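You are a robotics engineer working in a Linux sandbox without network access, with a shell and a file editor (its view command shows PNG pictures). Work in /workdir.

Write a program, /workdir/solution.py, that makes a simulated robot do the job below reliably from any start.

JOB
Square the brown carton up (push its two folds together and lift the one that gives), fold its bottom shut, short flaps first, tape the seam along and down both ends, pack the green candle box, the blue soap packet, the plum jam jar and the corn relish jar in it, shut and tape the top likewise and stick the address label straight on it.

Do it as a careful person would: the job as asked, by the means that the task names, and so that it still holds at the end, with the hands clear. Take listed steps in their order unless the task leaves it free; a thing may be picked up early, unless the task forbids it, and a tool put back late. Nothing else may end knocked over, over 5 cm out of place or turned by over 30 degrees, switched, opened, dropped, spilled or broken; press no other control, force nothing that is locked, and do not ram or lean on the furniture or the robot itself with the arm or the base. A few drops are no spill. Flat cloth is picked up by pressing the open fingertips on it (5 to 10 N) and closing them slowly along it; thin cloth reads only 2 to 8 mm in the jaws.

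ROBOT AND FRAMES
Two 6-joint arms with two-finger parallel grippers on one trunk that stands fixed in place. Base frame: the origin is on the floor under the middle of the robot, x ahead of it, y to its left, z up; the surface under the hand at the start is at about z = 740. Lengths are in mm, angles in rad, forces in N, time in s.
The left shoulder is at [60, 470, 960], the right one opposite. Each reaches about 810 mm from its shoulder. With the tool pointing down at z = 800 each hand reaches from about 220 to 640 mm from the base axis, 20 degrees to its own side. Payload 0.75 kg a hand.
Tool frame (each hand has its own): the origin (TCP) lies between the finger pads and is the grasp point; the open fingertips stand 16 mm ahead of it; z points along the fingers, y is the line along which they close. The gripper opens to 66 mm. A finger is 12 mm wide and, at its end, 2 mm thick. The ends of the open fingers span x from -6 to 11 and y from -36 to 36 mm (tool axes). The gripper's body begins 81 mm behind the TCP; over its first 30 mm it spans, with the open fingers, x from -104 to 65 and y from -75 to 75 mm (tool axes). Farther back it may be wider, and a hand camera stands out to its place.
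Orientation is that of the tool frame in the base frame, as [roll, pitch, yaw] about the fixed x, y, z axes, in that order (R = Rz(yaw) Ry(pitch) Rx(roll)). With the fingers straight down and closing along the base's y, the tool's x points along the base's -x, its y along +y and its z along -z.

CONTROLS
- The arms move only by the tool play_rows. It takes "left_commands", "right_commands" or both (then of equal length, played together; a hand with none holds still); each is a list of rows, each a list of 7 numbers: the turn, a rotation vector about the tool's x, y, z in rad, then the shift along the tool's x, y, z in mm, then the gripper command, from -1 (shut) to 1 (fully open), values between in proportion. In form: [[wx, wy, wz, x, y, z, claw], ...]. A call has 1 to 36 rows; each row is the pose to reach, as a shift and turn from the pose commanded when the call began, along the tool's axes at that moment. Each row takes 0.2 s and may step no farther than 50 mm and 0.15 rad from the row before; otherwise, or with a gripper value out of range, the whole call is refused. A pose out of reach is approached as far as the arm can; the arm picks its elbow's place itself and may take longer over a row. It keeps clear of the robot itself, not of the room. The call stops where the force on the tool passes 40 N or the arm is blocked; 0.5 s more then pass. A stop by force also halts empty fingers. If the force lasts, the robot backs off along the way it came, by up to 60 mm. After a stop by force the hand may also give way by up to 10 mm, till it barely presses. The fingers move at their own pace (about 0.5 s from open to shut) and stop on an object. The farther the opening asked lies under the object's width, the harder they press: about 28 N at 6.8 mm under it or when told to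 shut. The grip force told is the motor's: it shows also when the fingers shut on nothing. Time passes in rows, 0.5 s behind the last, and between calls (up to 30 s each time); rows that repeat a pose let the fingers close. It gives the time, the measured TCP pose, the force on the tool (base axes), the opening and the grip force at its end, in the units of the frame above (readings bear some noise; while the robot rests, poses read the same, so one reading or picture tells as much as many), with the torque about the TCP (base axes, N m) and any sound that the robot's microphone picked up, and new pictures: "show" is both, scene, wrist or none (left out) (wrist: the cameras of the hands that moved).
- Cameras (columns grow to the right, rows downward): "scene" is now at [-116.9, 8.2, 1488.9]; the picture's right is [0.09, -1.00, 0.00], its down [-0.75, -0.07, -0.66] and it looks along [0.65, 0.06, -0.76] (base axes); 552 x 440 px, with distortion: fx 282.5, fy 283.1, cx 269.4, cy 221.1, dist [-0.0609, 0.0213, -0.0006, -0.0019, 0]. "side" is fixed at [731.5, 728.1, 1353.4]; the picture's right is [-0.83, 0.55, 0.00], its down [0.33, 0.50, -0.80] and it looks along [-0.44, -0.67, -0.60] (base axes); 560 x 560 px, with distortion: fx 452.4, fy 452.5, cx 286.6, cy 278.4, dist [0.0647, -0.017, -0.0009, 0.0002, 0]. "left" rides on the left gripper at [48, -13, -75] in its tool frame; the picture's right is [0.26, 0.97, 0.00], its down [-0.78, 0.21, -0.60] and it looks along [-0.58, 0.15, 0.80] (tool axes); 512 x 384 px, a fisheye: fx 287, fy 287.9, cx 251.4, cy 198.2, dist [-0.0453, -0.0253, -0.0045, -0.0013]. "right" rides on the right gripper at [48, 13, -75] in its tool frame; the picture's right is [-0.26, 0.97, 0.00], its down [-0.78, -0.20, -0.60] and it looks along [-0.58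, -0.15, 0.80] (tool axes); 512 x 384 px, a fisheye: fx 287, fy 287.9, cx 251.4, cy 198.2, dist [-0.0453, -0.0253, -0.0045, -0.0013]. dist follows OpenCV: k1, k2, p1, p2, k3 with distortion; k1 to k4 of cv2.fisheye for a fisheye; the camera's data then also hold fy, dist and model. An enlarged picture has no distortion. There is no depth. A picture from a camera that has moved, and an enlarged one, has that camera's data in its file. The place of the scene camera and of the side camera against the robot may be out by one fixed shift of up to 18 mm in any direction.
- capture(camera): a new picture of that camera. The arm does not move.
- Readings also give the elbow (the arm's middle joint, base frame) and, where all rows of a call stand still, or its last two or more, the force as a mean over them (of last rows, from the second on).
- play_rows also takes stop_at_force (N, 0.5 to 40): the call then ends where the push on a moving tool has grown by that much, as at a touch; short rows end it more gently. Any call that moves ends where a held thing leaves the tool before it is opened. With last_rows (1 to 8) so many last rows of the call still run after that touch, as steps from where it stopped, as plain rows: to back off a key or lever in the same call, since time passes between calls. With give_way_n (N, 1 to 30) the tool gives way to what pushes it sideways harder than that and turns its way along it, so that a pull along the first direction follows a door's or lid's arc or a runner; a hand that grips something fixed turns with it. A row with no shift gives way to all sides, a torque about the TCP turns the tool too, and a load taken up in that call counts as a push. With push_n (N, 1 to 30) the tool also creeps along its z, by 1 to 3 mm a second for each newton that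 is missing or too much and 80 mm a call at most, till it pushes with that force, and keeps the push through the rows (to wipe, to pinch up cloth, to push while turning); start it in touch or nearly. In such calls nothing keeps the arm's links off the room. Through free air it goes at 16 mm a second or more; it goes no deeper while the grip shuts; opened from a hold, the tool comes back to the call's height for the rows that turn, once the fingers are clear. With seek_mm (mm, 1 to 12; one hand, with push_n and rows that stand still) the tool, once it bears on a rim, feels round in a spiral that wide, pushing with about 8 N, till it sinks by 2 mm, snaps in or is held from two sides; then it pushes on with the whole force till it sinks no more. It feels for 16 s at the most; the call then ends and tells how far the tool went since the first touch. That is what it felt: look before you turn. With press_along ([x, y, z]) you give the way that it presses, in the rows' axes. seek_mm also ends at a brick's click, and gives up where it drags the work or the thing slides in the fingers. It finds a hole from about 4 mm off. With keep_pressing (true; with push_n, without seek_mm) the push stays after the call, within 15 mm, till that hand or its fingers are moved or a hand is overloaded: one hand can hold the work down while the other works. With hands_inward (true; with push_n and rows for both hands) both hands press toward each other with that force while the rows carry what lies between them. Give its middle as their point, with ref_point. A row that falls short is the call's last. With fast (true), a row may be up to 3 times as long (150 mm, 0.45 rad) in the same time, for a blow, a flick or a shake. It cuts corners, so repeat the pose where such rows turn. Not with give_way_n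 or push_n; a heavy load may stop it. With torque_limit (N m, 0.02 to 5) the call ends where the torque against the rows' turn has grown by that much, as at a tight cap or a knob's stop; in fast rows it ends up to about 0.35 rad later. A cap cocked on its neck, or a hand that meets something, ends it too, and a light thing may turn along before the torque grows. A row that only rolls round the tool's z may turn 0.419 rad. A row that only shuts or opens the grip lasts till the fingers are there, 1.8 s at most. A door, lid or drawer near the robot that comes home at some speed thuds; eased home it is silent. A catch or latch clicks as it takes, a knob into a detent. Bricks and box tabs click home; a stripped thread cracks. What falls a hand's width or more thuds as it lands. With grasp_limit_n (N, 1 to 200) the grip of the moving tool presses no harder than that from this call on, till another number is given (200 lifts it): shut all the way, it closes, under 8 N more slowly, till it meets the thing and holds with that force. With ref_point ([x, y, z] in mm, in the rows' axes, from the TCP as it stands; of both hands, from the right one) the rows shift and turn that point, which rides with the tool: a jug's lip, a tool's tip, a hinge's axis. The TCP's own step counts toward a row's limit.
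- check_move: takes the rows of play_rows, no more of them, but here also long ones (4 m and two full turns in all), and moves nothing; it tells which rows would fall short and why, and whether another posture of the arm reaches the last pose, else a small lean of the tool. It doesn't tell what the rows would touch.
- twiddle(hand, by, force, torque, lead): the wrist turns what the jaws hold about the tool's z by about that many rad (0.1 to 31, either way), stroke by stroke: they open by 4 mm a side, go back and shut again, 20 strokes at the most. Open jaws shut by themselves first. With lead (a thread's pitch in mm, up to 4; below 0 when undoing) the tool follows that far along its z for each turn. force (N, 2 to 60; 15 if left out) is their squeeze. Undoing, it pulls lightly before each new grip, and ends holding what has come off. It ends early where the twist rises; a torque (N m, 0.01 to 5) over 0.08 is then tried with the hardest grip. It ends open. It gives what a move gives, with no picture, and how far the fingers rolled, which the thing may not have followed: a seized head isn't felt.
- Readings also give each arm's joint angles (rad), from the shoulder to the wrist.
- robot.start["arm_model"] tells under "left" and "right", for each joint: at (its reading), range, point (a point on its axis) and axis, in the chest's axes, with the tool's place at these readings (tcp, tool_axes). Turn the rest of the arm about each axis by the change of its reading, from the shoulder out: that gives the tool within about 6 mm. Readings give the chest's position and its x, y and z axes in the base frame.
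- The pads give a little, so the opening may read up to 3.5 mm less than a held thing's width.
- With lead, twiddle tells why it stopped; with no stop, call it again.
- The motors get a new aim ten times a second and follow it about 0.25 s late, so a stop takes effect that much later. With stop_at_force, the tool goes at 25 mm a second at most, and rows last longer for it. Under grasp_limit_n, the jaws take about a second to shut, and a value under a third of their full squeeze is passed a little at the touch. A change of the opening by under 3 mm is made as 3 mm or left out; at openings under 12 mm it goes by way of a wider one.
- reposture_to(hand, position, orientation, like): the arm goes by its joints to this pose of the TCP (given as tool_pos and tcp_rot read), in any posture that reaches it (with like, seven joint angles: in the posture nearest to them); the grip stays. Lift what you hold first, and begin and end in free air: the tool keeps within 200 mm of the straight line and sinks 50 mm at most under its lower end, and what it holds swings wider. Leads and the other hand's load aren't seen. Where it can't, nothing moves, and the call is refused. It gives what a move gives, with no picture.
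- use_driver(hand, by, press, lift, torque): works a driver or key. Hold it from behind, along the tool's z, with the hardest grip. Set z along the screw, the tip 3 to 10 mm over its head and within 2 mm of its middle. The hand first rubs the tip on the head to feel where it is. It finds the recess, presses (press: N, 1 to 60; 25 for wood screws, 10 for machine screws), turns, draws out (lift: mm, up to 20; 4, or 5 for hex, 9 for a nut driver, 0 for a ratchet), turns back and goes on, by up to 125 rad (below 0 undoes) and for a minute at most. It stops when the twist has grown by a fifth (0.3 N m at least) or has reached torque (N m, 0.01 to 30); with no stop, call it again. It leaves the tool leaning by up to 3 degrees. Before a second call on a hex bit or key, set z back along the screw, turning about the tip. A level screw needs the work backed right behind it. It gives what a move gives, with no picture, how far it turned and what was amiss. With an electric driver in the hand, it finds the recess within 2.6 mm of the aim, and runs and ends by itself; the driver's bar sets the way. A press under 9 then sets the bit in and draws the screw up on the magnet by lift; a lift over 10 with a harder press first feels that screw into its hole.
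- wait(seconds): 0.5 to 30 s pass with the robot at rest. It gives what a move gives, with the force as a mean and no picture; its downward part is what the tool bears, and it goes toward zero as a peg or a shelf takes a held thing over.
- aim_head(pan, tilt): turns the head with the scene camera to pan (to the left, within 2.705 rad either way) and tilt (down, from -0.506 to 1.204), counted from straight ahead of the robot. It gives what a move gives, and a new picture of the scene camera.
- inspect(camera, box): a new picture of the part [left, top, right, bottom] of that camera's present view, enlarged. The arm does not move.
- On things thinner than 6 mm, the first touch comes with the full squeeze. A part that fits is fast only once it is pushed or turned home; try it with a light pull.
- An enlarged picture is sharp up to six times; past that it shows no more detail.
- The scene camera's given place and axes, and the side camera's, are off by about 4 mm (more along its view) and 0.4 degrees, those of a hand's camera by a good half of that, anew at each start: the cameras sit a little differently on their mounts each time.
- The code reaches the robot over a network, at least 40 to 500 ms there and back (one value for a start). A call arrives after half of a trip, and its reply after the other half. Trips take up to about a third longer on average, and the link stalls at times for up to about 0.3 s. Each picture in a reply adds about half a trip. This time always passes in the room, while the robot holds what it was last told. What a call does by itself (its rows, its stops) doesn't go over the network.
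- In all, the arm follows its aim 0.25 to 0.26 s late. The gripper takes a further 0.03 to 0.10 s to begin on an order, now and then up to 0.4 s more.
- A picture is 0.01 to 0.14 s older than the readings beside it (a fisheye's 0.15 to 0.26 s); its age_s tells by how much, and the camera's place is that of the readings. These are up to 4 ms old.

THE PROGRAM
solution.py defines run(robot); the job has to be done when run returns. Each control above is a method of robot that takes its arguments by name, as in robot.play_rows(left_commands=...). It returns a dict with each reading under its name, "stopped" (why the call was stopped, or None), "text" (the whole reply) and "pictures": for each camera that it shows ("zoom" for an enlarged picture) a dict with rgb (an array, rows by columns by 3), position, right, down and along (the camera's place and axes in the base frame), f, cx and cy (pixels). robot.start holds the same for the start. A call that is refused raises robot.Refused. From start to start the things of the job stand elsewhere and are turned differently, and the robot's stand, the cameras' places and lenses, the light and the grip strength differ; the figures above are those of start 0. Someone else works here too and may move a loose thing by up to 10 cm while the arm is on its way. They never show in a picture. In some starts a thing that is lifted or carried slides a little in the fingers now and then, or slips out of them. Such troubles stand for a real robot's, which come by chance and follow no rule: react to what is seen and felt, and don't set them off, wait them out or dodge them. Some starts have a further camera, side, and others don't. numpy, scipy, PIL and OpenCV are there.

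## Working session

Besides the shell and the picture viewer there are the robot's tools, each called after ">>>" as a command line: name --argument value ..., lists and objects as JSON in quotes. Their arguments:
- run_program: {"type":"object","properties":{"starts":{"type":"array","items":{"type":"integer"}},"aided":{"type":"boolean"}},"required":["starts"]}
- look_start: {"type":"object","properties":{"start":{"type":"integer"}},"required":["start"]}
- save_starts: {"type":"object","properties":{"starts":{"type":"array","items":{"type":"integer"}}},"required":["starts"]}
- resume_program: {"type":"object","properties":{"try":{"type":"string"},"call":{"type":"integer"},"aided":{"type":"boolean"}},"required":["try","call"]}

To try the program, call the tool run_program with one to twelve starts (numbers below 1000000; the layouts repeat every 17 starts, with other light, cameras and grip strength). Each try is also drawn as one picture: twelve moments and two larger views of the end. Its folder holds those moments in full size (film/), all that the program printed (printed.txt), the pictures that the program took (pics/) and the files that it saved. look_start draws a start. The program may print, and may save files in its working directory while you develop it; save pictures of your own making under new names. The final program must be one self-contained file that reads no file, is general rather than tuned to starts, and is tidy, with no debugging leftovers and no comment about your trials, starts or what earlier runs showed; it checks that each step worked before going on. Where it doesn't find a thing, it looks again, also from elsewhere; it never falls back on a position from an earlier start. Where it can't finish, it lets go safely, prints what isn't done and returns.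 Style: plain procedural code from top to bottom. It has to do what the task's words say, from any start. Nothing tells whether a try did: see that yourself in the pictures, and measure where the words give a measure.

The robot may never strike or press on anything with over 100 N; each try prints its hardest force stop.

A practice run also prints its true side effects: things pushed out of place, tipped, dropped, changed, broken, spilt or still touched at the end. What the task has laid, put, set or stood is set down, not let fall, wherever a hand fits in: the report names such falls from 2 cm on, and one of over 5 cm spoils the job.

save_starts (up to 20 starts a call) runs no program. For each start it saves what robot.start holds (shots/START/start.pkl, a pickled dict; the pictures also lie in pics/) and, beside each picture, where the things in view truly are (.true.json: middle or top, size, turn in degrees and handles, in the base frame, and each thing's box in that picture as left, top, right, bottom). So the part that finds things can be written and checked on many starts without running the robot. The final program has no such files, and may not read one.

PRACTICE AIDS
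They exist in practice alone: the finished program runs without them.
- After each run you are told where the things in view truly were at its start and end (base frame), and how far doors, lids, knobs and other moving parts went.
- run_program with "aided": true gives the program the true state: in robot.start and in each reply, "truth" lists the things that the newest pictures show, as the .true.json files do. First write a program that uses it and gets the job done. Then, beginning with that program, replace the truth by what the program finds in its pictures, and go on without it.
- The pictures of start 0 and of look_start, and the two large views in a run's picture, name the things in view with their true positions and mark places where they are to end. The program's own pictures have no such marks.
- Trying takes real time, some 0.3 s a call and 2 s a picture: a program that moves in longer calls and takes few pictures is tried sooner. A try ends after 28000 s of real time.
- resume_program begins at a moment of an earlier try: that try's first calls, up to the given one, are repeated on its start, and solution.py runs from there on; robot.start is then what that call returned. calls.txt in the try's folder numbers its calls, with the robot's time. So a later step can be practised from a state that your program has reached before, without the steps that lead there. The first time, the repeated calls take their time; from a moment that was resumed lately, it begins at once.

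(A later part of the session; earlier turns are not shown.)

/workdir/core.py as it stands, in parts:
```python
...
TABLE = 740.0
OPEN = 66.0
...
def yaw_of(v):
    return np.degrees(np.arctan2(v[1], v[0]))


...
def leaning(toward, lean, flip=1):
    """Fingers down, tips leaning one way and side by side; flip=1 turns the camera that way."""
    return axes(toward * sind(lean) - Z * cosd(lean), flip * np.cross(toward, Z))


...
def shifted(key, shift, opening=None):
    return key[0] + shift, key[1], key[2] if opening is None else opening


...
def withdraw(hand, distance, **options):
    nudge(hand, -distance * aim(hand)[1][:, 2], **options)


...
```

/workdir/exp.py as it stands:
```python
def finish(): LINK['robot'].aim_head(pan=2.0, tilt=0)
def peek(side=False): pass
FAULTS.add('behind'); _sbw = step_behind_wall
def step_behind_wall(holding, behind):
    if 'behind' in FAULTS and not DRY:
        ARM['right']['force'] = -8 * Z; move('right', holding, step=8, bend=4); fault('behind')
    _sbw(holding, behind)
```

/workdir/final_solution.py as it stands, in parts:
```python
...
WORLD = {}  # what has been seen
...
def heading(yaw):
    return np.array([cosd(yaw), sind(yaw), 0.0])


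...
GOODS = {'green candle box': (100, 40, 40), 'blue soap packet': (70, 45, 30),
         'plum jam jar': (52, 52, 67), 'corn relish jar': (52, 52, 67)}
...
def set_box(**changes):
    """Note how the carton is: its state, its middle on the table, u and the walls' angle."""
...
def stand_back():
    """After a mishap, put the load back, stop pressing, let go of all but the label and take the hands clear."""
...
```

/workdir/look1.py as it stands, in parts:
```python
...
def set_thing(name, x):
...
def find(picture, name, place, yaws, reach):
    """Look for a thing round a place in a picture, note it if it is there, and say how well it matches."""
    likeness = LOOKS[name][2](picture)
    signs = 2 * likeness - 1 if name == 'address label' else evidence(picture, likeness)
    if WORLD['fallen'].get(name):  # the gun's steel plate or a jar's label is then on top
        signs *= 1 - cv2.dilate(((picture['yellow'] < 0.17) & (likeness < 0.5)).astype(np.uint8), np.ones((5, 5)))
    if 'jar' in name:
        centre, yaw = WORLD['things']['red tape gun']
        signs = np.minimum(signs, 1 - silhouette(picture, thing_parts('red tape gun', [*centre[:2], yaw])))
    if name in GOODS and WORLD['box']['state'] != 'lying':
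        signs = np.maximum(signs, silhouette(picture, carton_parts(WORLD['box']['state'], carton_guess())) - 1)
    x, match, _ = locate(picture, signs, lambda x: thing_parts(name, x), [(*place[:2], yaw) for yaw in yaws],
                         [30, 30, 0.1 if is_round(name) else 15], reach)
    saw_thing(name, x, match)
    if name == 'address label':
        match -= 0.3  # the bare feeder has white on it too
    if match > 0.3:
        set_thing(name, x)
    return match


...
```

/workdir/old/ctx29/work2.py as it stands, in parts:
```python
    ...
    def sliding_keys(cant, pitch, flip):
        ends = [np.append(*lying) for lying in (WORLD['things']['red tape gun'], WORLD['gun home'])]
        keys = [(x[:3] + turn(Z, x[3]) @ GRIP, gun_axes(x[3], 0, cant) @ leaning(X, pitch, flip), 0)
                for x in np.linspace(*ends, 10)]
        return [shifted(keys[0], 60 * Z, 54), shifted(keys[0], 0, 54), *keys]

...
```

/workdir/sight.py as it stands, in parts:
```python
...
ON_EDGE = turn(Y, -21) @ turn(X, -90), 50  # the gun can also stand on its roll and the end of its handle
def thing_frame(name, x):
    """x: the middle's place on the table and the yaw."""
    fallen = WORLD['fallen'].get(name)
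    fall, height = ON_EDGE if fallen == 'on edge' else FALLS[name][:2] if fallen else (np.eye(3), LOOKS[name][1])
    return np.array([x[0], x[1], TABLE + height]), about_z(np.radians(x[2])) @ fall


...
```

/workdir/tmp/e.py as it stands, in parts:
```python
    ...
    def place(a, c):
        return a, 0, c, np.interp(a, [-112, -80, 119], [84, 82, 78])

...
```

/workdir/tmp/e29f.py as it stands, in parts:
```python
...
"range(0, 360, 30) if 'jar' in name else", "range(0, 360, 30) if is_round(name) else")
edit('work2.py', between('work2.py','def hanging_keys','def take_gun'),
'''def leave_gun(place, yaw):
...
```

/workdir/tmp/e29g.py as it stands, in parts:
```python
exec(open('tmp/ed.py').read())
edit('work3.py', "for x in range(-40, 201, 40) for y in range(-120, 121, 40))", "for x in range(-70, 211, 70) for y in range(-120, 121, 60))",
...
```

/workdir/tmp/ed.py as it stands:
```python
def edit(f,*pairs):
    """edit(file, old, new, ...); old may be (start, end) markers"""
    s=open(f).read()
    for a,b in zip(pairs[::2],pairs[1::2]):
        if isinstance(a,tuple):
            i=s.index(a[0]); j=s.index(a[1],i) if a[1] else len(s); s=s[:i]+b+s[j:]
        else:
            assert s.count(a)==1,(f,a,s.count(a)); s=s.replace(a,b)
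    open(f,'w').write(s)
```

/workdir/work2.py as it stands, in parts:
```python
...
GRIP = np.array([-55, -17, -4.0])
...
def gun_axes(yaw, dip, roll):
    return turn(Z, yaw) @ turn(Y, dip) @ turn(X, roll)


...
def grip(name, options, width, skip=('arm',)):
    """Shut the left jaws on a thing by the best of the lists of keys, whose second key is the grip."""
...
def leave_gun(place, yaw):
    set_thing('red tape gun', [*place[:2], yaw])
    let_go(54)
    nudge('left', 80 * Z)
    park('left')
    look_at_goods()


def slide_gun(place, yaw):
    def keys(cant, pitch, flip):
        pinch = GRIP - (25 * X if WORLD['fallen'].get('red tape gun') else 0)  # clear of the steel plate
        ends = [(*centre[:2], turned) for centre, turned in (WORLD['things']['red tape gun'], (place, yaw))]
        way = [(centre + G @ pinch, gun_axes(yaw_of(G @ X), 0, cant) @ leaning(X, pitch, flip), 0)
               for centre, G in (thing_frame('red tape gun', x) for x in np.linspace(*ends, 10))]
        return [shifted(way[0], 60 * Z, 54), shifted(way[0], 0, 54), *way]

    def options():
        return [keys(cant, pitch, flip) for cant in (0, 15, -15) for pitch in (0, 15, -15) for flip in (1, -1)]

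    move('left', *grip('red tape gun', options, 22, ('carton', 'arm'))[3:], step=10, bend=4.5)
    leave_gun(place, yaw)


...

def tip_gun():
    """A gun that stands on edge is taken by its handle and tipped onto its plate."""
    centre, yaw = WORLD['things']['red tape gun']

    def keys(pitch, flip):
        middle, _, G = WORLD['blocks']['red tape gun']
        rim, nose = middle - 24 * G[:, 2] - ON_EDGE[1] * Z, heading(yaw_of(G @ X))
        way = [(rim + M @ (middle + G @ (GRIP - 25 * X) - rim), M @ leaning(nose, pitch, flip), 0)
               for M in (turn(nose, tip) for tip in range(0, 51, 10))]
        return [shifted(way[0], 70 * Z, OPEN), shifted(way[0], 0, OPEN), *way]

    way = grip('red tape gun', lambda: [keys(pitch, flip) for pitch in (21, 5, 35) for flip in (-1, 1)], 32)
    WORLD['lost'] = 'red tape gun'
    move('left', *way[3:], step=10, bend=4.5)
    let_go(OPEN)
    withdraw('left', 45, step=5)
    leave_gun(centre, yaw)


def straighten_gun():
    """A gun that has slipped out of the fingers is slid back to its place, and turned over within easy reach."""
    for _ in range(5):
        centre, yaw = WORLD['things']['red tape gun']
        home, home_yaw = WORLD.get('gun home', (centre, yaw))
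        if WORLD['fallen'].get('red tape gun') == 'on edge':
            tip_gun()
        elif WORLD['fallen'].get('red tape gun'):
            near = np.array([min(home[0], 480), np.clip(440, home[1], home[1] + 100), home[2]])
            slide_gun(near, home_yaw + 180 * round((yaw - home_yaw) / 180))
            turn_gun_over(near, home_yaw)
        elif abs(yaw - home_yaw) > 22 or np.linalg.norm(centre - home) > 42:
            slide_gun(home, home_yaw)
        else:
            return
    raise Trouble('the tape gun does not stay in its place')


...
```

```bash
cd /workdir; export OMP_NUM_THREADS=1; for s in 303 286 269 302; do echo "-- $s"; grep -A40 TROUBLE runs/151_start$s/log.txt | grep "look \|overlap\|drag\|caged" | cut -c1-170 | head -14; done
mv exp.py old/exp31.py
cat > tmp/drytip.py <<'E'
import sys; sys.path.insert(0,'/workdir'); import mk, dry
mk.ALL[:]=['survey','tips()']
open('dry_more.py','w').write('''
def tips():
    del WORLD['blocks']['carton']; set_box(state='upright',middle=WORLD['station'],u=heading(40),wall=90,folds=[90]*4)
    for g in GOODS: del WORLD['blocks'][g]
    for x,y in ((589,435),(480,380)):
        for yaw in range(-260,90,45):
            WORLD['fallen']['red tape gun']='on edge'; set_thing('red tape gun',[x,y,yaw])
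            try: tip_gun(); print(x,yaw,'ok')
            except Trouble as e: print(x,yaw,e); stand_back()
''')
try: print(dry.one(13))
finally: open('dry_more.py','w').write('')
E
time python3 tmp/drytip.py | cut -c1-170
```

```text
-- 303
[123 215.3] look [ 411. -213.] yaw 105 wall 34 m 0.96 err [-1.  7.  1. -0.] 
[124 215.3]    option: drag [-16.3  62.9   0. ]
[126 221.1] look [ 412. -213.] yaw 105 wall 34 m 0.96 err [-1.  7.  1. -0.] 
[146 239.8] felt, overlap 45 l: e=[-0.1  2.3  0.3] F=[5. 1. 2.] gap=0/17N r: e=[0.2 0.2 1.8] F=[-3. -1.  0.] gap=50/0N
[151 246.2] dragged l: e=[-0.1  2.3  0.3] F=[5. 0. 2.] gap=0/16N r: e=[ -8.8  -8.3 -20. ] F=[-3. -3.  1.] gap=50/0N
[153 247.9] look [ 397. -175.] yaw 104 wall 7 m 0.95 err [-1.  6.  0. -0.] 
[157 260.6] look [ 398. -175.] yaw 104 wall 7 m 0.92 err [-1.  6.  0. -0.] 
-- 286
[120 227.1] look [ 412. -214.] yaw 104 wall 34 m 0.96 err [ 1.  6.  0. -0.] 
[121 227.1]    option: drag [-15.7  63.1   0. ]
[123 233.4] look [ 412. -214.] yaw 104 wall 35 m 0.96 err [1. 6. 0. 0.] 
[144 254.7] felt, overlap 45 l: e=[-0.7  2.4 -1.9] F=[5. 0. 2.] gap=0/19N r: e=[-0.4 -0.5  0.5] F=[-2.  0.  0.] gap=50/0N
[148 260.4] dragged l: e=[-0.7  2.4 -1.9] F=[5. 1. 2.] gap=0/19N r: e=[ -9.9  -8.5 -18.5] F=[-4. -3.  1.] gap=50/0N
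[150 262.2] look [ 348. -143.] yaw 104 wall 37 m 0.24 err [-48.  38.   0.  32.] 
[151 262.2] look [ 398. -176.] yaw 104 wall 5 m 0.94 err [ 1.  5.  0. -0.] 
[155 275.9] look [ 398. -176.] yaw 104 wall 5 m 0.88 err [ 1.  5.  0. -0.] 
-- 269
[188 267.4] look [ 409. -198.] yaw 105 wall 30 m 0.96 err [ 1.  8.  1. -1.] 
[189 267.4]    option: drag [-16.7  61.8   0. ]
[191 273.1] look [ 409. -198.] yaw 105 wall 30 m 0.94 err [ 1.  8.  1. -0.] 
[208 287.7] felt, overlap 44 l: e=[-1.2  1.4 -3.1] F=[4. 1. 0.] gap=0/24N r: e=[-0.5  1.1 -0.3] F=[ 0. -0.  2.] gap=50/0N
[213 294.0] dragged l: e=[-1.2  1.4 -3.1] F=[3. 0. 0.] gap=0/24N r: e=[-10.7  -5.1 -18.2] F=[-4. -3.  2.] gap=50/0N
[215 295.4] look [ 357. -145.] yaw 106 wall 30 m 0.20 err [-43.  37.   1.  26.] 
[216 295.4] look [ 401. -174.] yaw 105 wall 4 m 0.94 err [ 1.  8.  0. -0.] 
[220 308.3] look [ 400. -174.] yaw 105 wall 4 m 0.83 err [ 1.  7.  0. -0.] 
-- 302
[105 182.2] look [401. -84.] yaw 80 wall 46 m 0.80 err [-5. -1.  0.  1.] tilt=2 z=741 
[106 182.2]    option: drag [11.2 64.   0. ]
[108 189.1] look [400. -84.] yaw 80 wall 46 m 0.85 err [-6. -1. -0.  0.] tilt=2 z=741 
[139 214.2] felt, overlap 45 l: e=[0.6 1.5 0.5] F=[ 2.  0. -1.] gap=0/22N r: e=[ 0.2 -0.2 -0.3] F=[2. 2. 4.] gap=50/0N
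[144 219.9] dragged l: e=[0.6 1.5 0.5] F=[ 2.  0. -0.] gap=0/23N r: e=[ -5.8  -8.3 -17.8] F=[-4. -5.  0.] gap=50/0N
[146 221.7] look [327.  -8.] yaw 87 wall 33 m 0.56 err [-84.  12.   0.  30.] 
[146 221.7]    option: drag [33.2 22.2  0. ]
[148 224.0] look [374. -13.] yaw 87 wall 15 m 0.51 err [-37.   6.  -0.  12.] 
[150 225.5] look [406. -20.] yaw 87 wall 3 m 0.88 err [-6. -1.  0.  1.] 
[152 227.0] look [406. -20.] yaw 87 wall 3 m 0.95 err [-5. -1.  0.  1.] 
[163 236.2] felt, overlap 2 l: e=[0.6 1.5 0.5] F=[ 2. -1. -1.] gap=0/23N r: e=[-0.1  0.7  1. ] F=[-3. -4. -0.] gap=50/0N
[166 239.6] dragged l: e=[0.6 1.5 0.5] F=[ 2. -0. -1.] gap=0/23N r: e=[-7.1  2.1 -0.8] F=[-13. -12.  22.] gap=50/1N
[168 241.0] look [430.   4.] yaw 88 wall 3 m 0.96 err [-7. -1. -0.  1.] 
[168 241.0]    option: drag [ 1.3 34.   0. ]
--- 13: 139 calls 291.4 s, cpu 1 tips():l(m=0.04)
589 -260 the left hand cannot get at its work
589 -215 the left hand cannot get at its work
589 -170 the left hand cannot get at its work
589 -125 ok
589 -80 ok
589 -35 ok
589 10 ok
589 55 the left hand cannot get at its work
480 -260 the left hand cannot get at its work
480 -215 the left hand cannot get at its work
480 -170 ok
480 -125 ok
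480 -80 ok
480 -35 ok
480 10 ok
480 55 the left hand cannot reach [471. 270. 792.]
the left hand cannot reach [472. 266. 795.]

real	0m0.917s
user	0m0.846s
sys	0m0.036s
```

```bash
cd /workdir; export OMP_NUM_THREADS=1; grep -n "^def rate" -A32 core.py | cut -d- -f2-; python3 - <<'E'
exec(open('tmp/ed.py').read())
edit('work2.py', '''def tip_gun():
    """A gun that stands on edge is taken by its handle and tipped onto its plate."""
    centre, yaw = WORLD['things']['red tape gun']

    def keys(pitch, flip):
        middle, _, G = WORLD['blocks']['red tape gun']
        rim, nose = middle - 24 * G[:, 2] - ON_EDGE[1] * Z, heading(yaw_of(G @ X))
        way = [(rim + M @ (middle + G @ (GRIP - 25 * X) - rim), M @ leaning(nose, pitch, flip), 0)
               for M in (turn(nose, tip) for tip in range(0, 51, 10))]
        return [shifted(way[0], 70 * Z, OPEN), shifted(way[0], 0, OPEN), *way]

    way = grip('red tape gun', lambda: [keys(pitch, flip) for pitch in (21, 5, 35) for flip in (-1, 1)], 32)
''', '''def tip_gun(place, yaw):
    """A gun that stands on edge is slid to a place by its handle and tipped onto its plate."""
    def keys(pitch, flip):
        way = sliding_keys(place, yaw, 0, pitch, flip)
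        (position, R, _), rim = way[-1], np.r_[place[:2], TABLE] + 24 * heading(yaw - 90)
        return way + [(rim + M @ (position - rim), M @ R, 0) for M in (turn(heading(yaw), tip) for tip in (16, 32, 48))]

    way = grip('red tape gun', lambda: [keys(pitch, flip) for pitch in (20, 5, -10) for flip in (-1, 1)], 32)
''', '''    withdraw('left', 45, step=5)
    leave_gun(centre, yaw)''', '''    withdraw('left', 45, step=5)
    leave_gun(place, yaw)''',
'''def slide_gun(place, yaw):
    def keys(cant, pitch, flip):
        pinch = GRIP - (25 * X if WORLD['fallen'].get('red tape gun') else 0)  # clear of the steel plate
        ends = [(*centre[:2], turned) for centre, turned in (WORLD['things']['red tape gun'], (place, yaw))]
        way = [(centre + G @ pinch, gun_axes(yaw_of(G @ X), 0, cant) @ leaning(X, pitch, flip), 0)
               for centre, G in (thing_frame('red tape gun', x) for x in np.linspace(*ends, 10))]
        return [shifted(way[0], 60 * Z, 54), shifted(way[0], 0, 54), *way]

    def options():
        return [keys(cant, pitch, flip) for cant in (0, 15, -15) for pitch in (0, 15, -15) for flip in (1, -1)]
''', '''def sliding_keys(place, yaw, cant, pitch, flip):
    fallen = WORLD['fallen'].get('red tape gun')
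    pinch = GRIP - (25 * X if fallen else 0)  # clear of the steel plate
    ends = [(*centre[:2], turned) for centre, turned in (WORLD['things']['red tape gun'], (place, yaw))]
    way = [(centre + G @ pinch, gun_axes(yaw_of(G @ X), 0, cant) @ leaning(X, pitch, flip), 0)
           for centre, G in (thing_frame('red tape gun', x) for x in np.linspace(*ends, 10))]
    opening = OPEN if fallen == 'on edge' else 54
    return [shifted(way[0], 60 * Z, opening), shifted(way[0], 0, opening), *way]


def slide_gun(place, yaw):
    def options():
        return [sliding_keys(place, yaw, cant, pitch, flip)
                for cant in (0, 15, -15) for pitch in (0, 15, -15) for flip in (1, -1)]
''', '''        if WORLD['fallen'].get('red tape gun') == 'on edge':
            tip_gun()
        elif WORLD['fallen'].get('red tape gun'):
            near = np.array([min(home[0], 480), np.clip(440, home[1], home[1] + 100), home[2]])
''', '''        near = np.array([min(home[0], 480), np.clip(440, home[1], home[1] + 100), home[2]])
        if WORLD['fallen'].get('red tape gun') == 'on edge':
            tip_gun(near + 50 * X, np.clip(yaw, -125, -35))
        elif WORLD['fallen'].get('red tape gun'):
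''')
E
sed -i 's/try: tip_gun();/try: tip_gun(np.array([530,440,769.]), np.clip(yaw,-125,-35));/' tmp/drytip.py; python3 tmp/drytip.py | cut -c1-170
```

```text
446:def rate(hand, options, skip=('carton', 'arm'), held=False):
    """Of some lists of keys, the one with most to spare: its marks, number and first posture.

    With held, the arm has to begin in the kind of posture that it has now.
    """
    found = [(-1000, None, None)]
    for i, keys in enumerate(options):
        for q in postures(hand, *keys[0][:2]) if keys else ():
            change = np.abs(q - ARM[hand]['q'])
            Q = None if held and change[3:].max() > 1.5 else trace(hand, keys, q)
            if Q is None:
                continue
            room = clearances(hand, Q, max(k[2] for k in keys), skip)
            room['table'] = 2.5 * room['table'] + 15
            room = np.min(list(room.values()))
            spare = min(0.2, *map(joint_margin, Q))
            bent = min(0.35, np.abs(Q[:, 4]).min(), 1.5 * (Q[:, 2].min() - CRANK))
            found.append((50 * spare + 30 * bent + min(room, 15) - 0.25 * change.sum() - 0.1 * i, i, q))
    return max(found, key=lambda f: f[0])


def choose(hand, options, skip=('carton', 'arm'), held=False):
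    _, number, q = rate(hand, options, skip, held)
    if q is None:
        raise Trouble(f'the {hand} hand cannot get at its work')
    return number, q


def room_along(hand, keys, thing):
    """How far the arm keeps from a thing along the keys."""
    Q = trace(hand, keys, choose(hand, [keys])[1])
    return clearances(hand, Q, max(k[2] for k in keys))[thing].min()

--- 13: 169 calls 422.8 s, cpu 1 
589 -260 ok
589 -215 ok
589 -170 ok
589 -125 ok
589 -80 ok
589 -35 ok
589 10 ok
589 55 ok
480 -260 ok
480 -215 ok
480 -170 ok
480 -125 ok
480 -80 ok
480 -35 ok
480 10 ok
480 55 ok
```

```bash
cd /workdir; export OMP_NUM_THREADS=1; ls exp.py 2>&1; python3 final.py go; diff final_149.py solution.py; python3 dry.py 0 13 14 5 | grep -v option
```

```text
ls: cannot access 'exp.py': No such file or directory
undefined set()
unused {'run'}
long [] lines 2693 semicolons []
differs from source: ['@@ -543 +543 @@', "-    return {'position': np.array(raw['position'], float), 'f': f, 'middle': middle, 'axes': np.c_[raw['right'], raw['down'], raw['along']], 'rgb': rg", "+    return {'position': np.array(raw['position'], float), 'f': f, 'middle': middle, 'axes': np.c_[raw['right'], raw['down'], raw['along']], 'size': n"]
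885a886
> ON_EDGE = turn(Y, -21) @ turn(X, -90), 50  # the gun can also stand on its roll and the end of its handle
890c891,892
<     fall, height = FALLS[name][:2] if WORLD['fallen'].get(name) else (np.eye(3), LOOKS[name][1])
---
>     fallen = WORLD['fallen'].get(name)
>     fall, height = ON_EDGE if fallen == 'on edge' else FALLS[name][:2] if fallen else (np.eye(3), LOOKS[name][1])
1138c1140
<     last = WORLD['things'][name][0]
---
>     last, falls = WORLD['things'][name][0], (None, 'over') if name in GOODS else (None, 'over', 'on edge')
1140,1141c1142,1143
<         fallen = match(view, True, last, 400) > match(view, False, last, 400)
<         if match(view, fallen, last, 400) < 0.38:
---
>         seen = {fallen: match(view, fallen, last, 400) for fallen in falls}
>         if match(view, max(seen, key=seen.get), last, 400) < 0.38:
1145c1147,1148
<         if match(above, False, place, 90) > 0.3 and top_seen(above) > 0.6:
---
>         best = max(falls, key=lambda fallen: seen[fallen] + match(above, fallen, place, 90))
>         if best != 'on edge' and match(above, None, place, 90) > 0.3 and top_seen(above) > 0.6:
1147c1150
<         if match(above, True, place, 90) > 0.3:
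---
>         if match(above, best or 'over', place, 90) > 0.3:
1296c1299,1301
<         aside = 18 - room_along('right', low, 'feeder')
---
>         fold = left_fold(0, 0) - (LONG + SHORT) * u + 40 * Z + np.linspace(-n, n, 15) * (HIGH / 2 + FLAP)
>         overlap = (WORLD['box']['wall'] >= 8) * (8 - distance_to_block(fold, WORLD['blocks']['feeder']).min())
>         aside = max(18 - room_along('right', low, 'feeder'), overlap)
1301,1302c1306,1308
<         move('right', keys[1], step=20)
<         feel({'right': -Z}, 30)
---
>         raised = (overlap > 0) * SHORT * sind(WORLD['box']['wall'])  # a fold over the feeder does not go flat
>         move('right', shifted(keys[1], raised * Z), step=20)
>         feel({'right': -Z}, 30 + raised)
1726a1733
>         WORLD['lost'] = name if WORLD['fallen'].get(name) else None
1739,1745c1746,1754
< def slide_gun(place, yaw):
<     def keys(cant, pitch, flip):
<         pinch = GRIP - (25 * X if WORLD['fallen'].get('red tape gun') else 0)  # clear of the steel plate
<         ends = [(*centre[:2], turned) for centre, turned in (WORLD['things']['red tape gun'], (place, yaw))]
<         way = [(centre + G @ pinch, gun_axes(yaw_of(G @ X), 0, cant) @ leaning(X, pitch, flip), 0)
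<                for centre, G in (thing_frame('red tape gun', x) for x in np.linspace(*ends, 10))]
<         return [shifted(way[0], 60 * Z, 54), shifted(way[0], 0, 54), *way]
---
> def sliding_keys(place, yaw, cant, pitch, flip):
>     fallen = WORLD['fallen'].get('red tape gun')
>     pinch = GRIP - (25 * X if fallen else 0)  # clear of the steel plate
>     ends = [(*centre[:2], turned) for centre, turned in (WORLD['things']['red tape gun'], (place, yaw))]
>     way = [(centre + G @ pinch, gun_axes(yaw_of(G @ X), 0, cant) @ leaning(X, pitch, flip), 0)
>            for centre, G in (thing_frame('red tape gun', x) for x in np.linspace(*ends, 10))]
>     opening = OPEN if fallen == 'on edge' else 54
>     return [shifted(way[0], 60 * Z, opening), shifted(way[0], 0, opening), *way]
> 
1746a1756
> def slide_gun(place, yaw):
1748c1758,1759
<         return [keys(cant, pitch, flip) for cant in (0, 15, -15) for pitch in (0, 15, -15) for flip in (1, -1)]
---
>         return [sliding_keys(place, yaw, cant, pitch, flip)
>                 for cant in (0, 15, -15) for pitch in (0, 15, -15) for flip in (1, -1)]
1776a1788,1802
> def tip_gun(place, yaw):
>     """A gun that stands on edge is slid to a place by its handle and tipped onto its plate."""
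>     def keys(pitch, flip):
>         way = sliding_keys(place, yaw, 0, pitch, flip)
>         (position, R, _), rim = way[-1], np.r_[place[:2], TABLE] + 24 * heading(yaw - 90)
>         return way + [(rim + M @ (position - rim), M @ R, 0) for M in (turn(heading(yaw), tip) for tip in (16, 32, 48))]
> 
>     way = grip('red tape gun', lambda: [keys(pitch, flip) for pitch in (20, 5, -10) for flip in (-1, 1)], 32)
>     WORLD['lost'] = 'red tape gun'
>     move('left', *way[3:], step=10, bend=4.5)
>     let_go(OPEN)
>     withdraw('left', 45, step=5)
>     leave_gun(place, yaw)
> 
> 
1782,1783c1808,1811
<         if WORLD['fallen'].get('red tape gun'):
<             near = np.array([min(home[0], 480), np.clip(440, home[1], home[1] + 100), home[2]])
---
>         near = np.array([min(home[0], 480), np.clip(440, home[1], home[1] + 100), home[2]])
>         if WORLD['fallen'].get('red tape gun') == 'on edge':
>             tip_gun(near + 50 * X, np.clip(yaw, -125, -35))
>         elif WORLD['fallen'].get('red tape gun'):
--- 0: 316 calls 795.0 s, cpu 8 lay_label:l(arm=-12)
--- 13: 314 calls 804.6 s, cpu 8 lay_label:l(arm=-12)
--- 14: 328 calls 829.6 s, cpu 9 pack,'green candle box':l8(jam=-6) lay_label:l(arm=-12)
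--- 5: 336 calls 828.8 s, cpu 9 lay_label:l(arm=-12)
```

```bash
cd /workdir; export OMP_NUM_THREADS=1; python3 - <<'E'
exec(open('tmp/ed.py').read())
edit('work2.py', '''        WORLD['lost'] = name if WORLD['fallen'].get(name) else None
''', '''        if WORLD['fallen'].get(name):
            WORLD['lost'] = name
''')
E
python3 final.py go | head -3; cp solution.py final_152.py; mkdir -p old/ctx31; cp core.py model.py sight.py look1.py work?.py dev.py old/ctx31/
```

```text
undefined set()
unused {'run'}
long [] lines 2694 semicolons []
```

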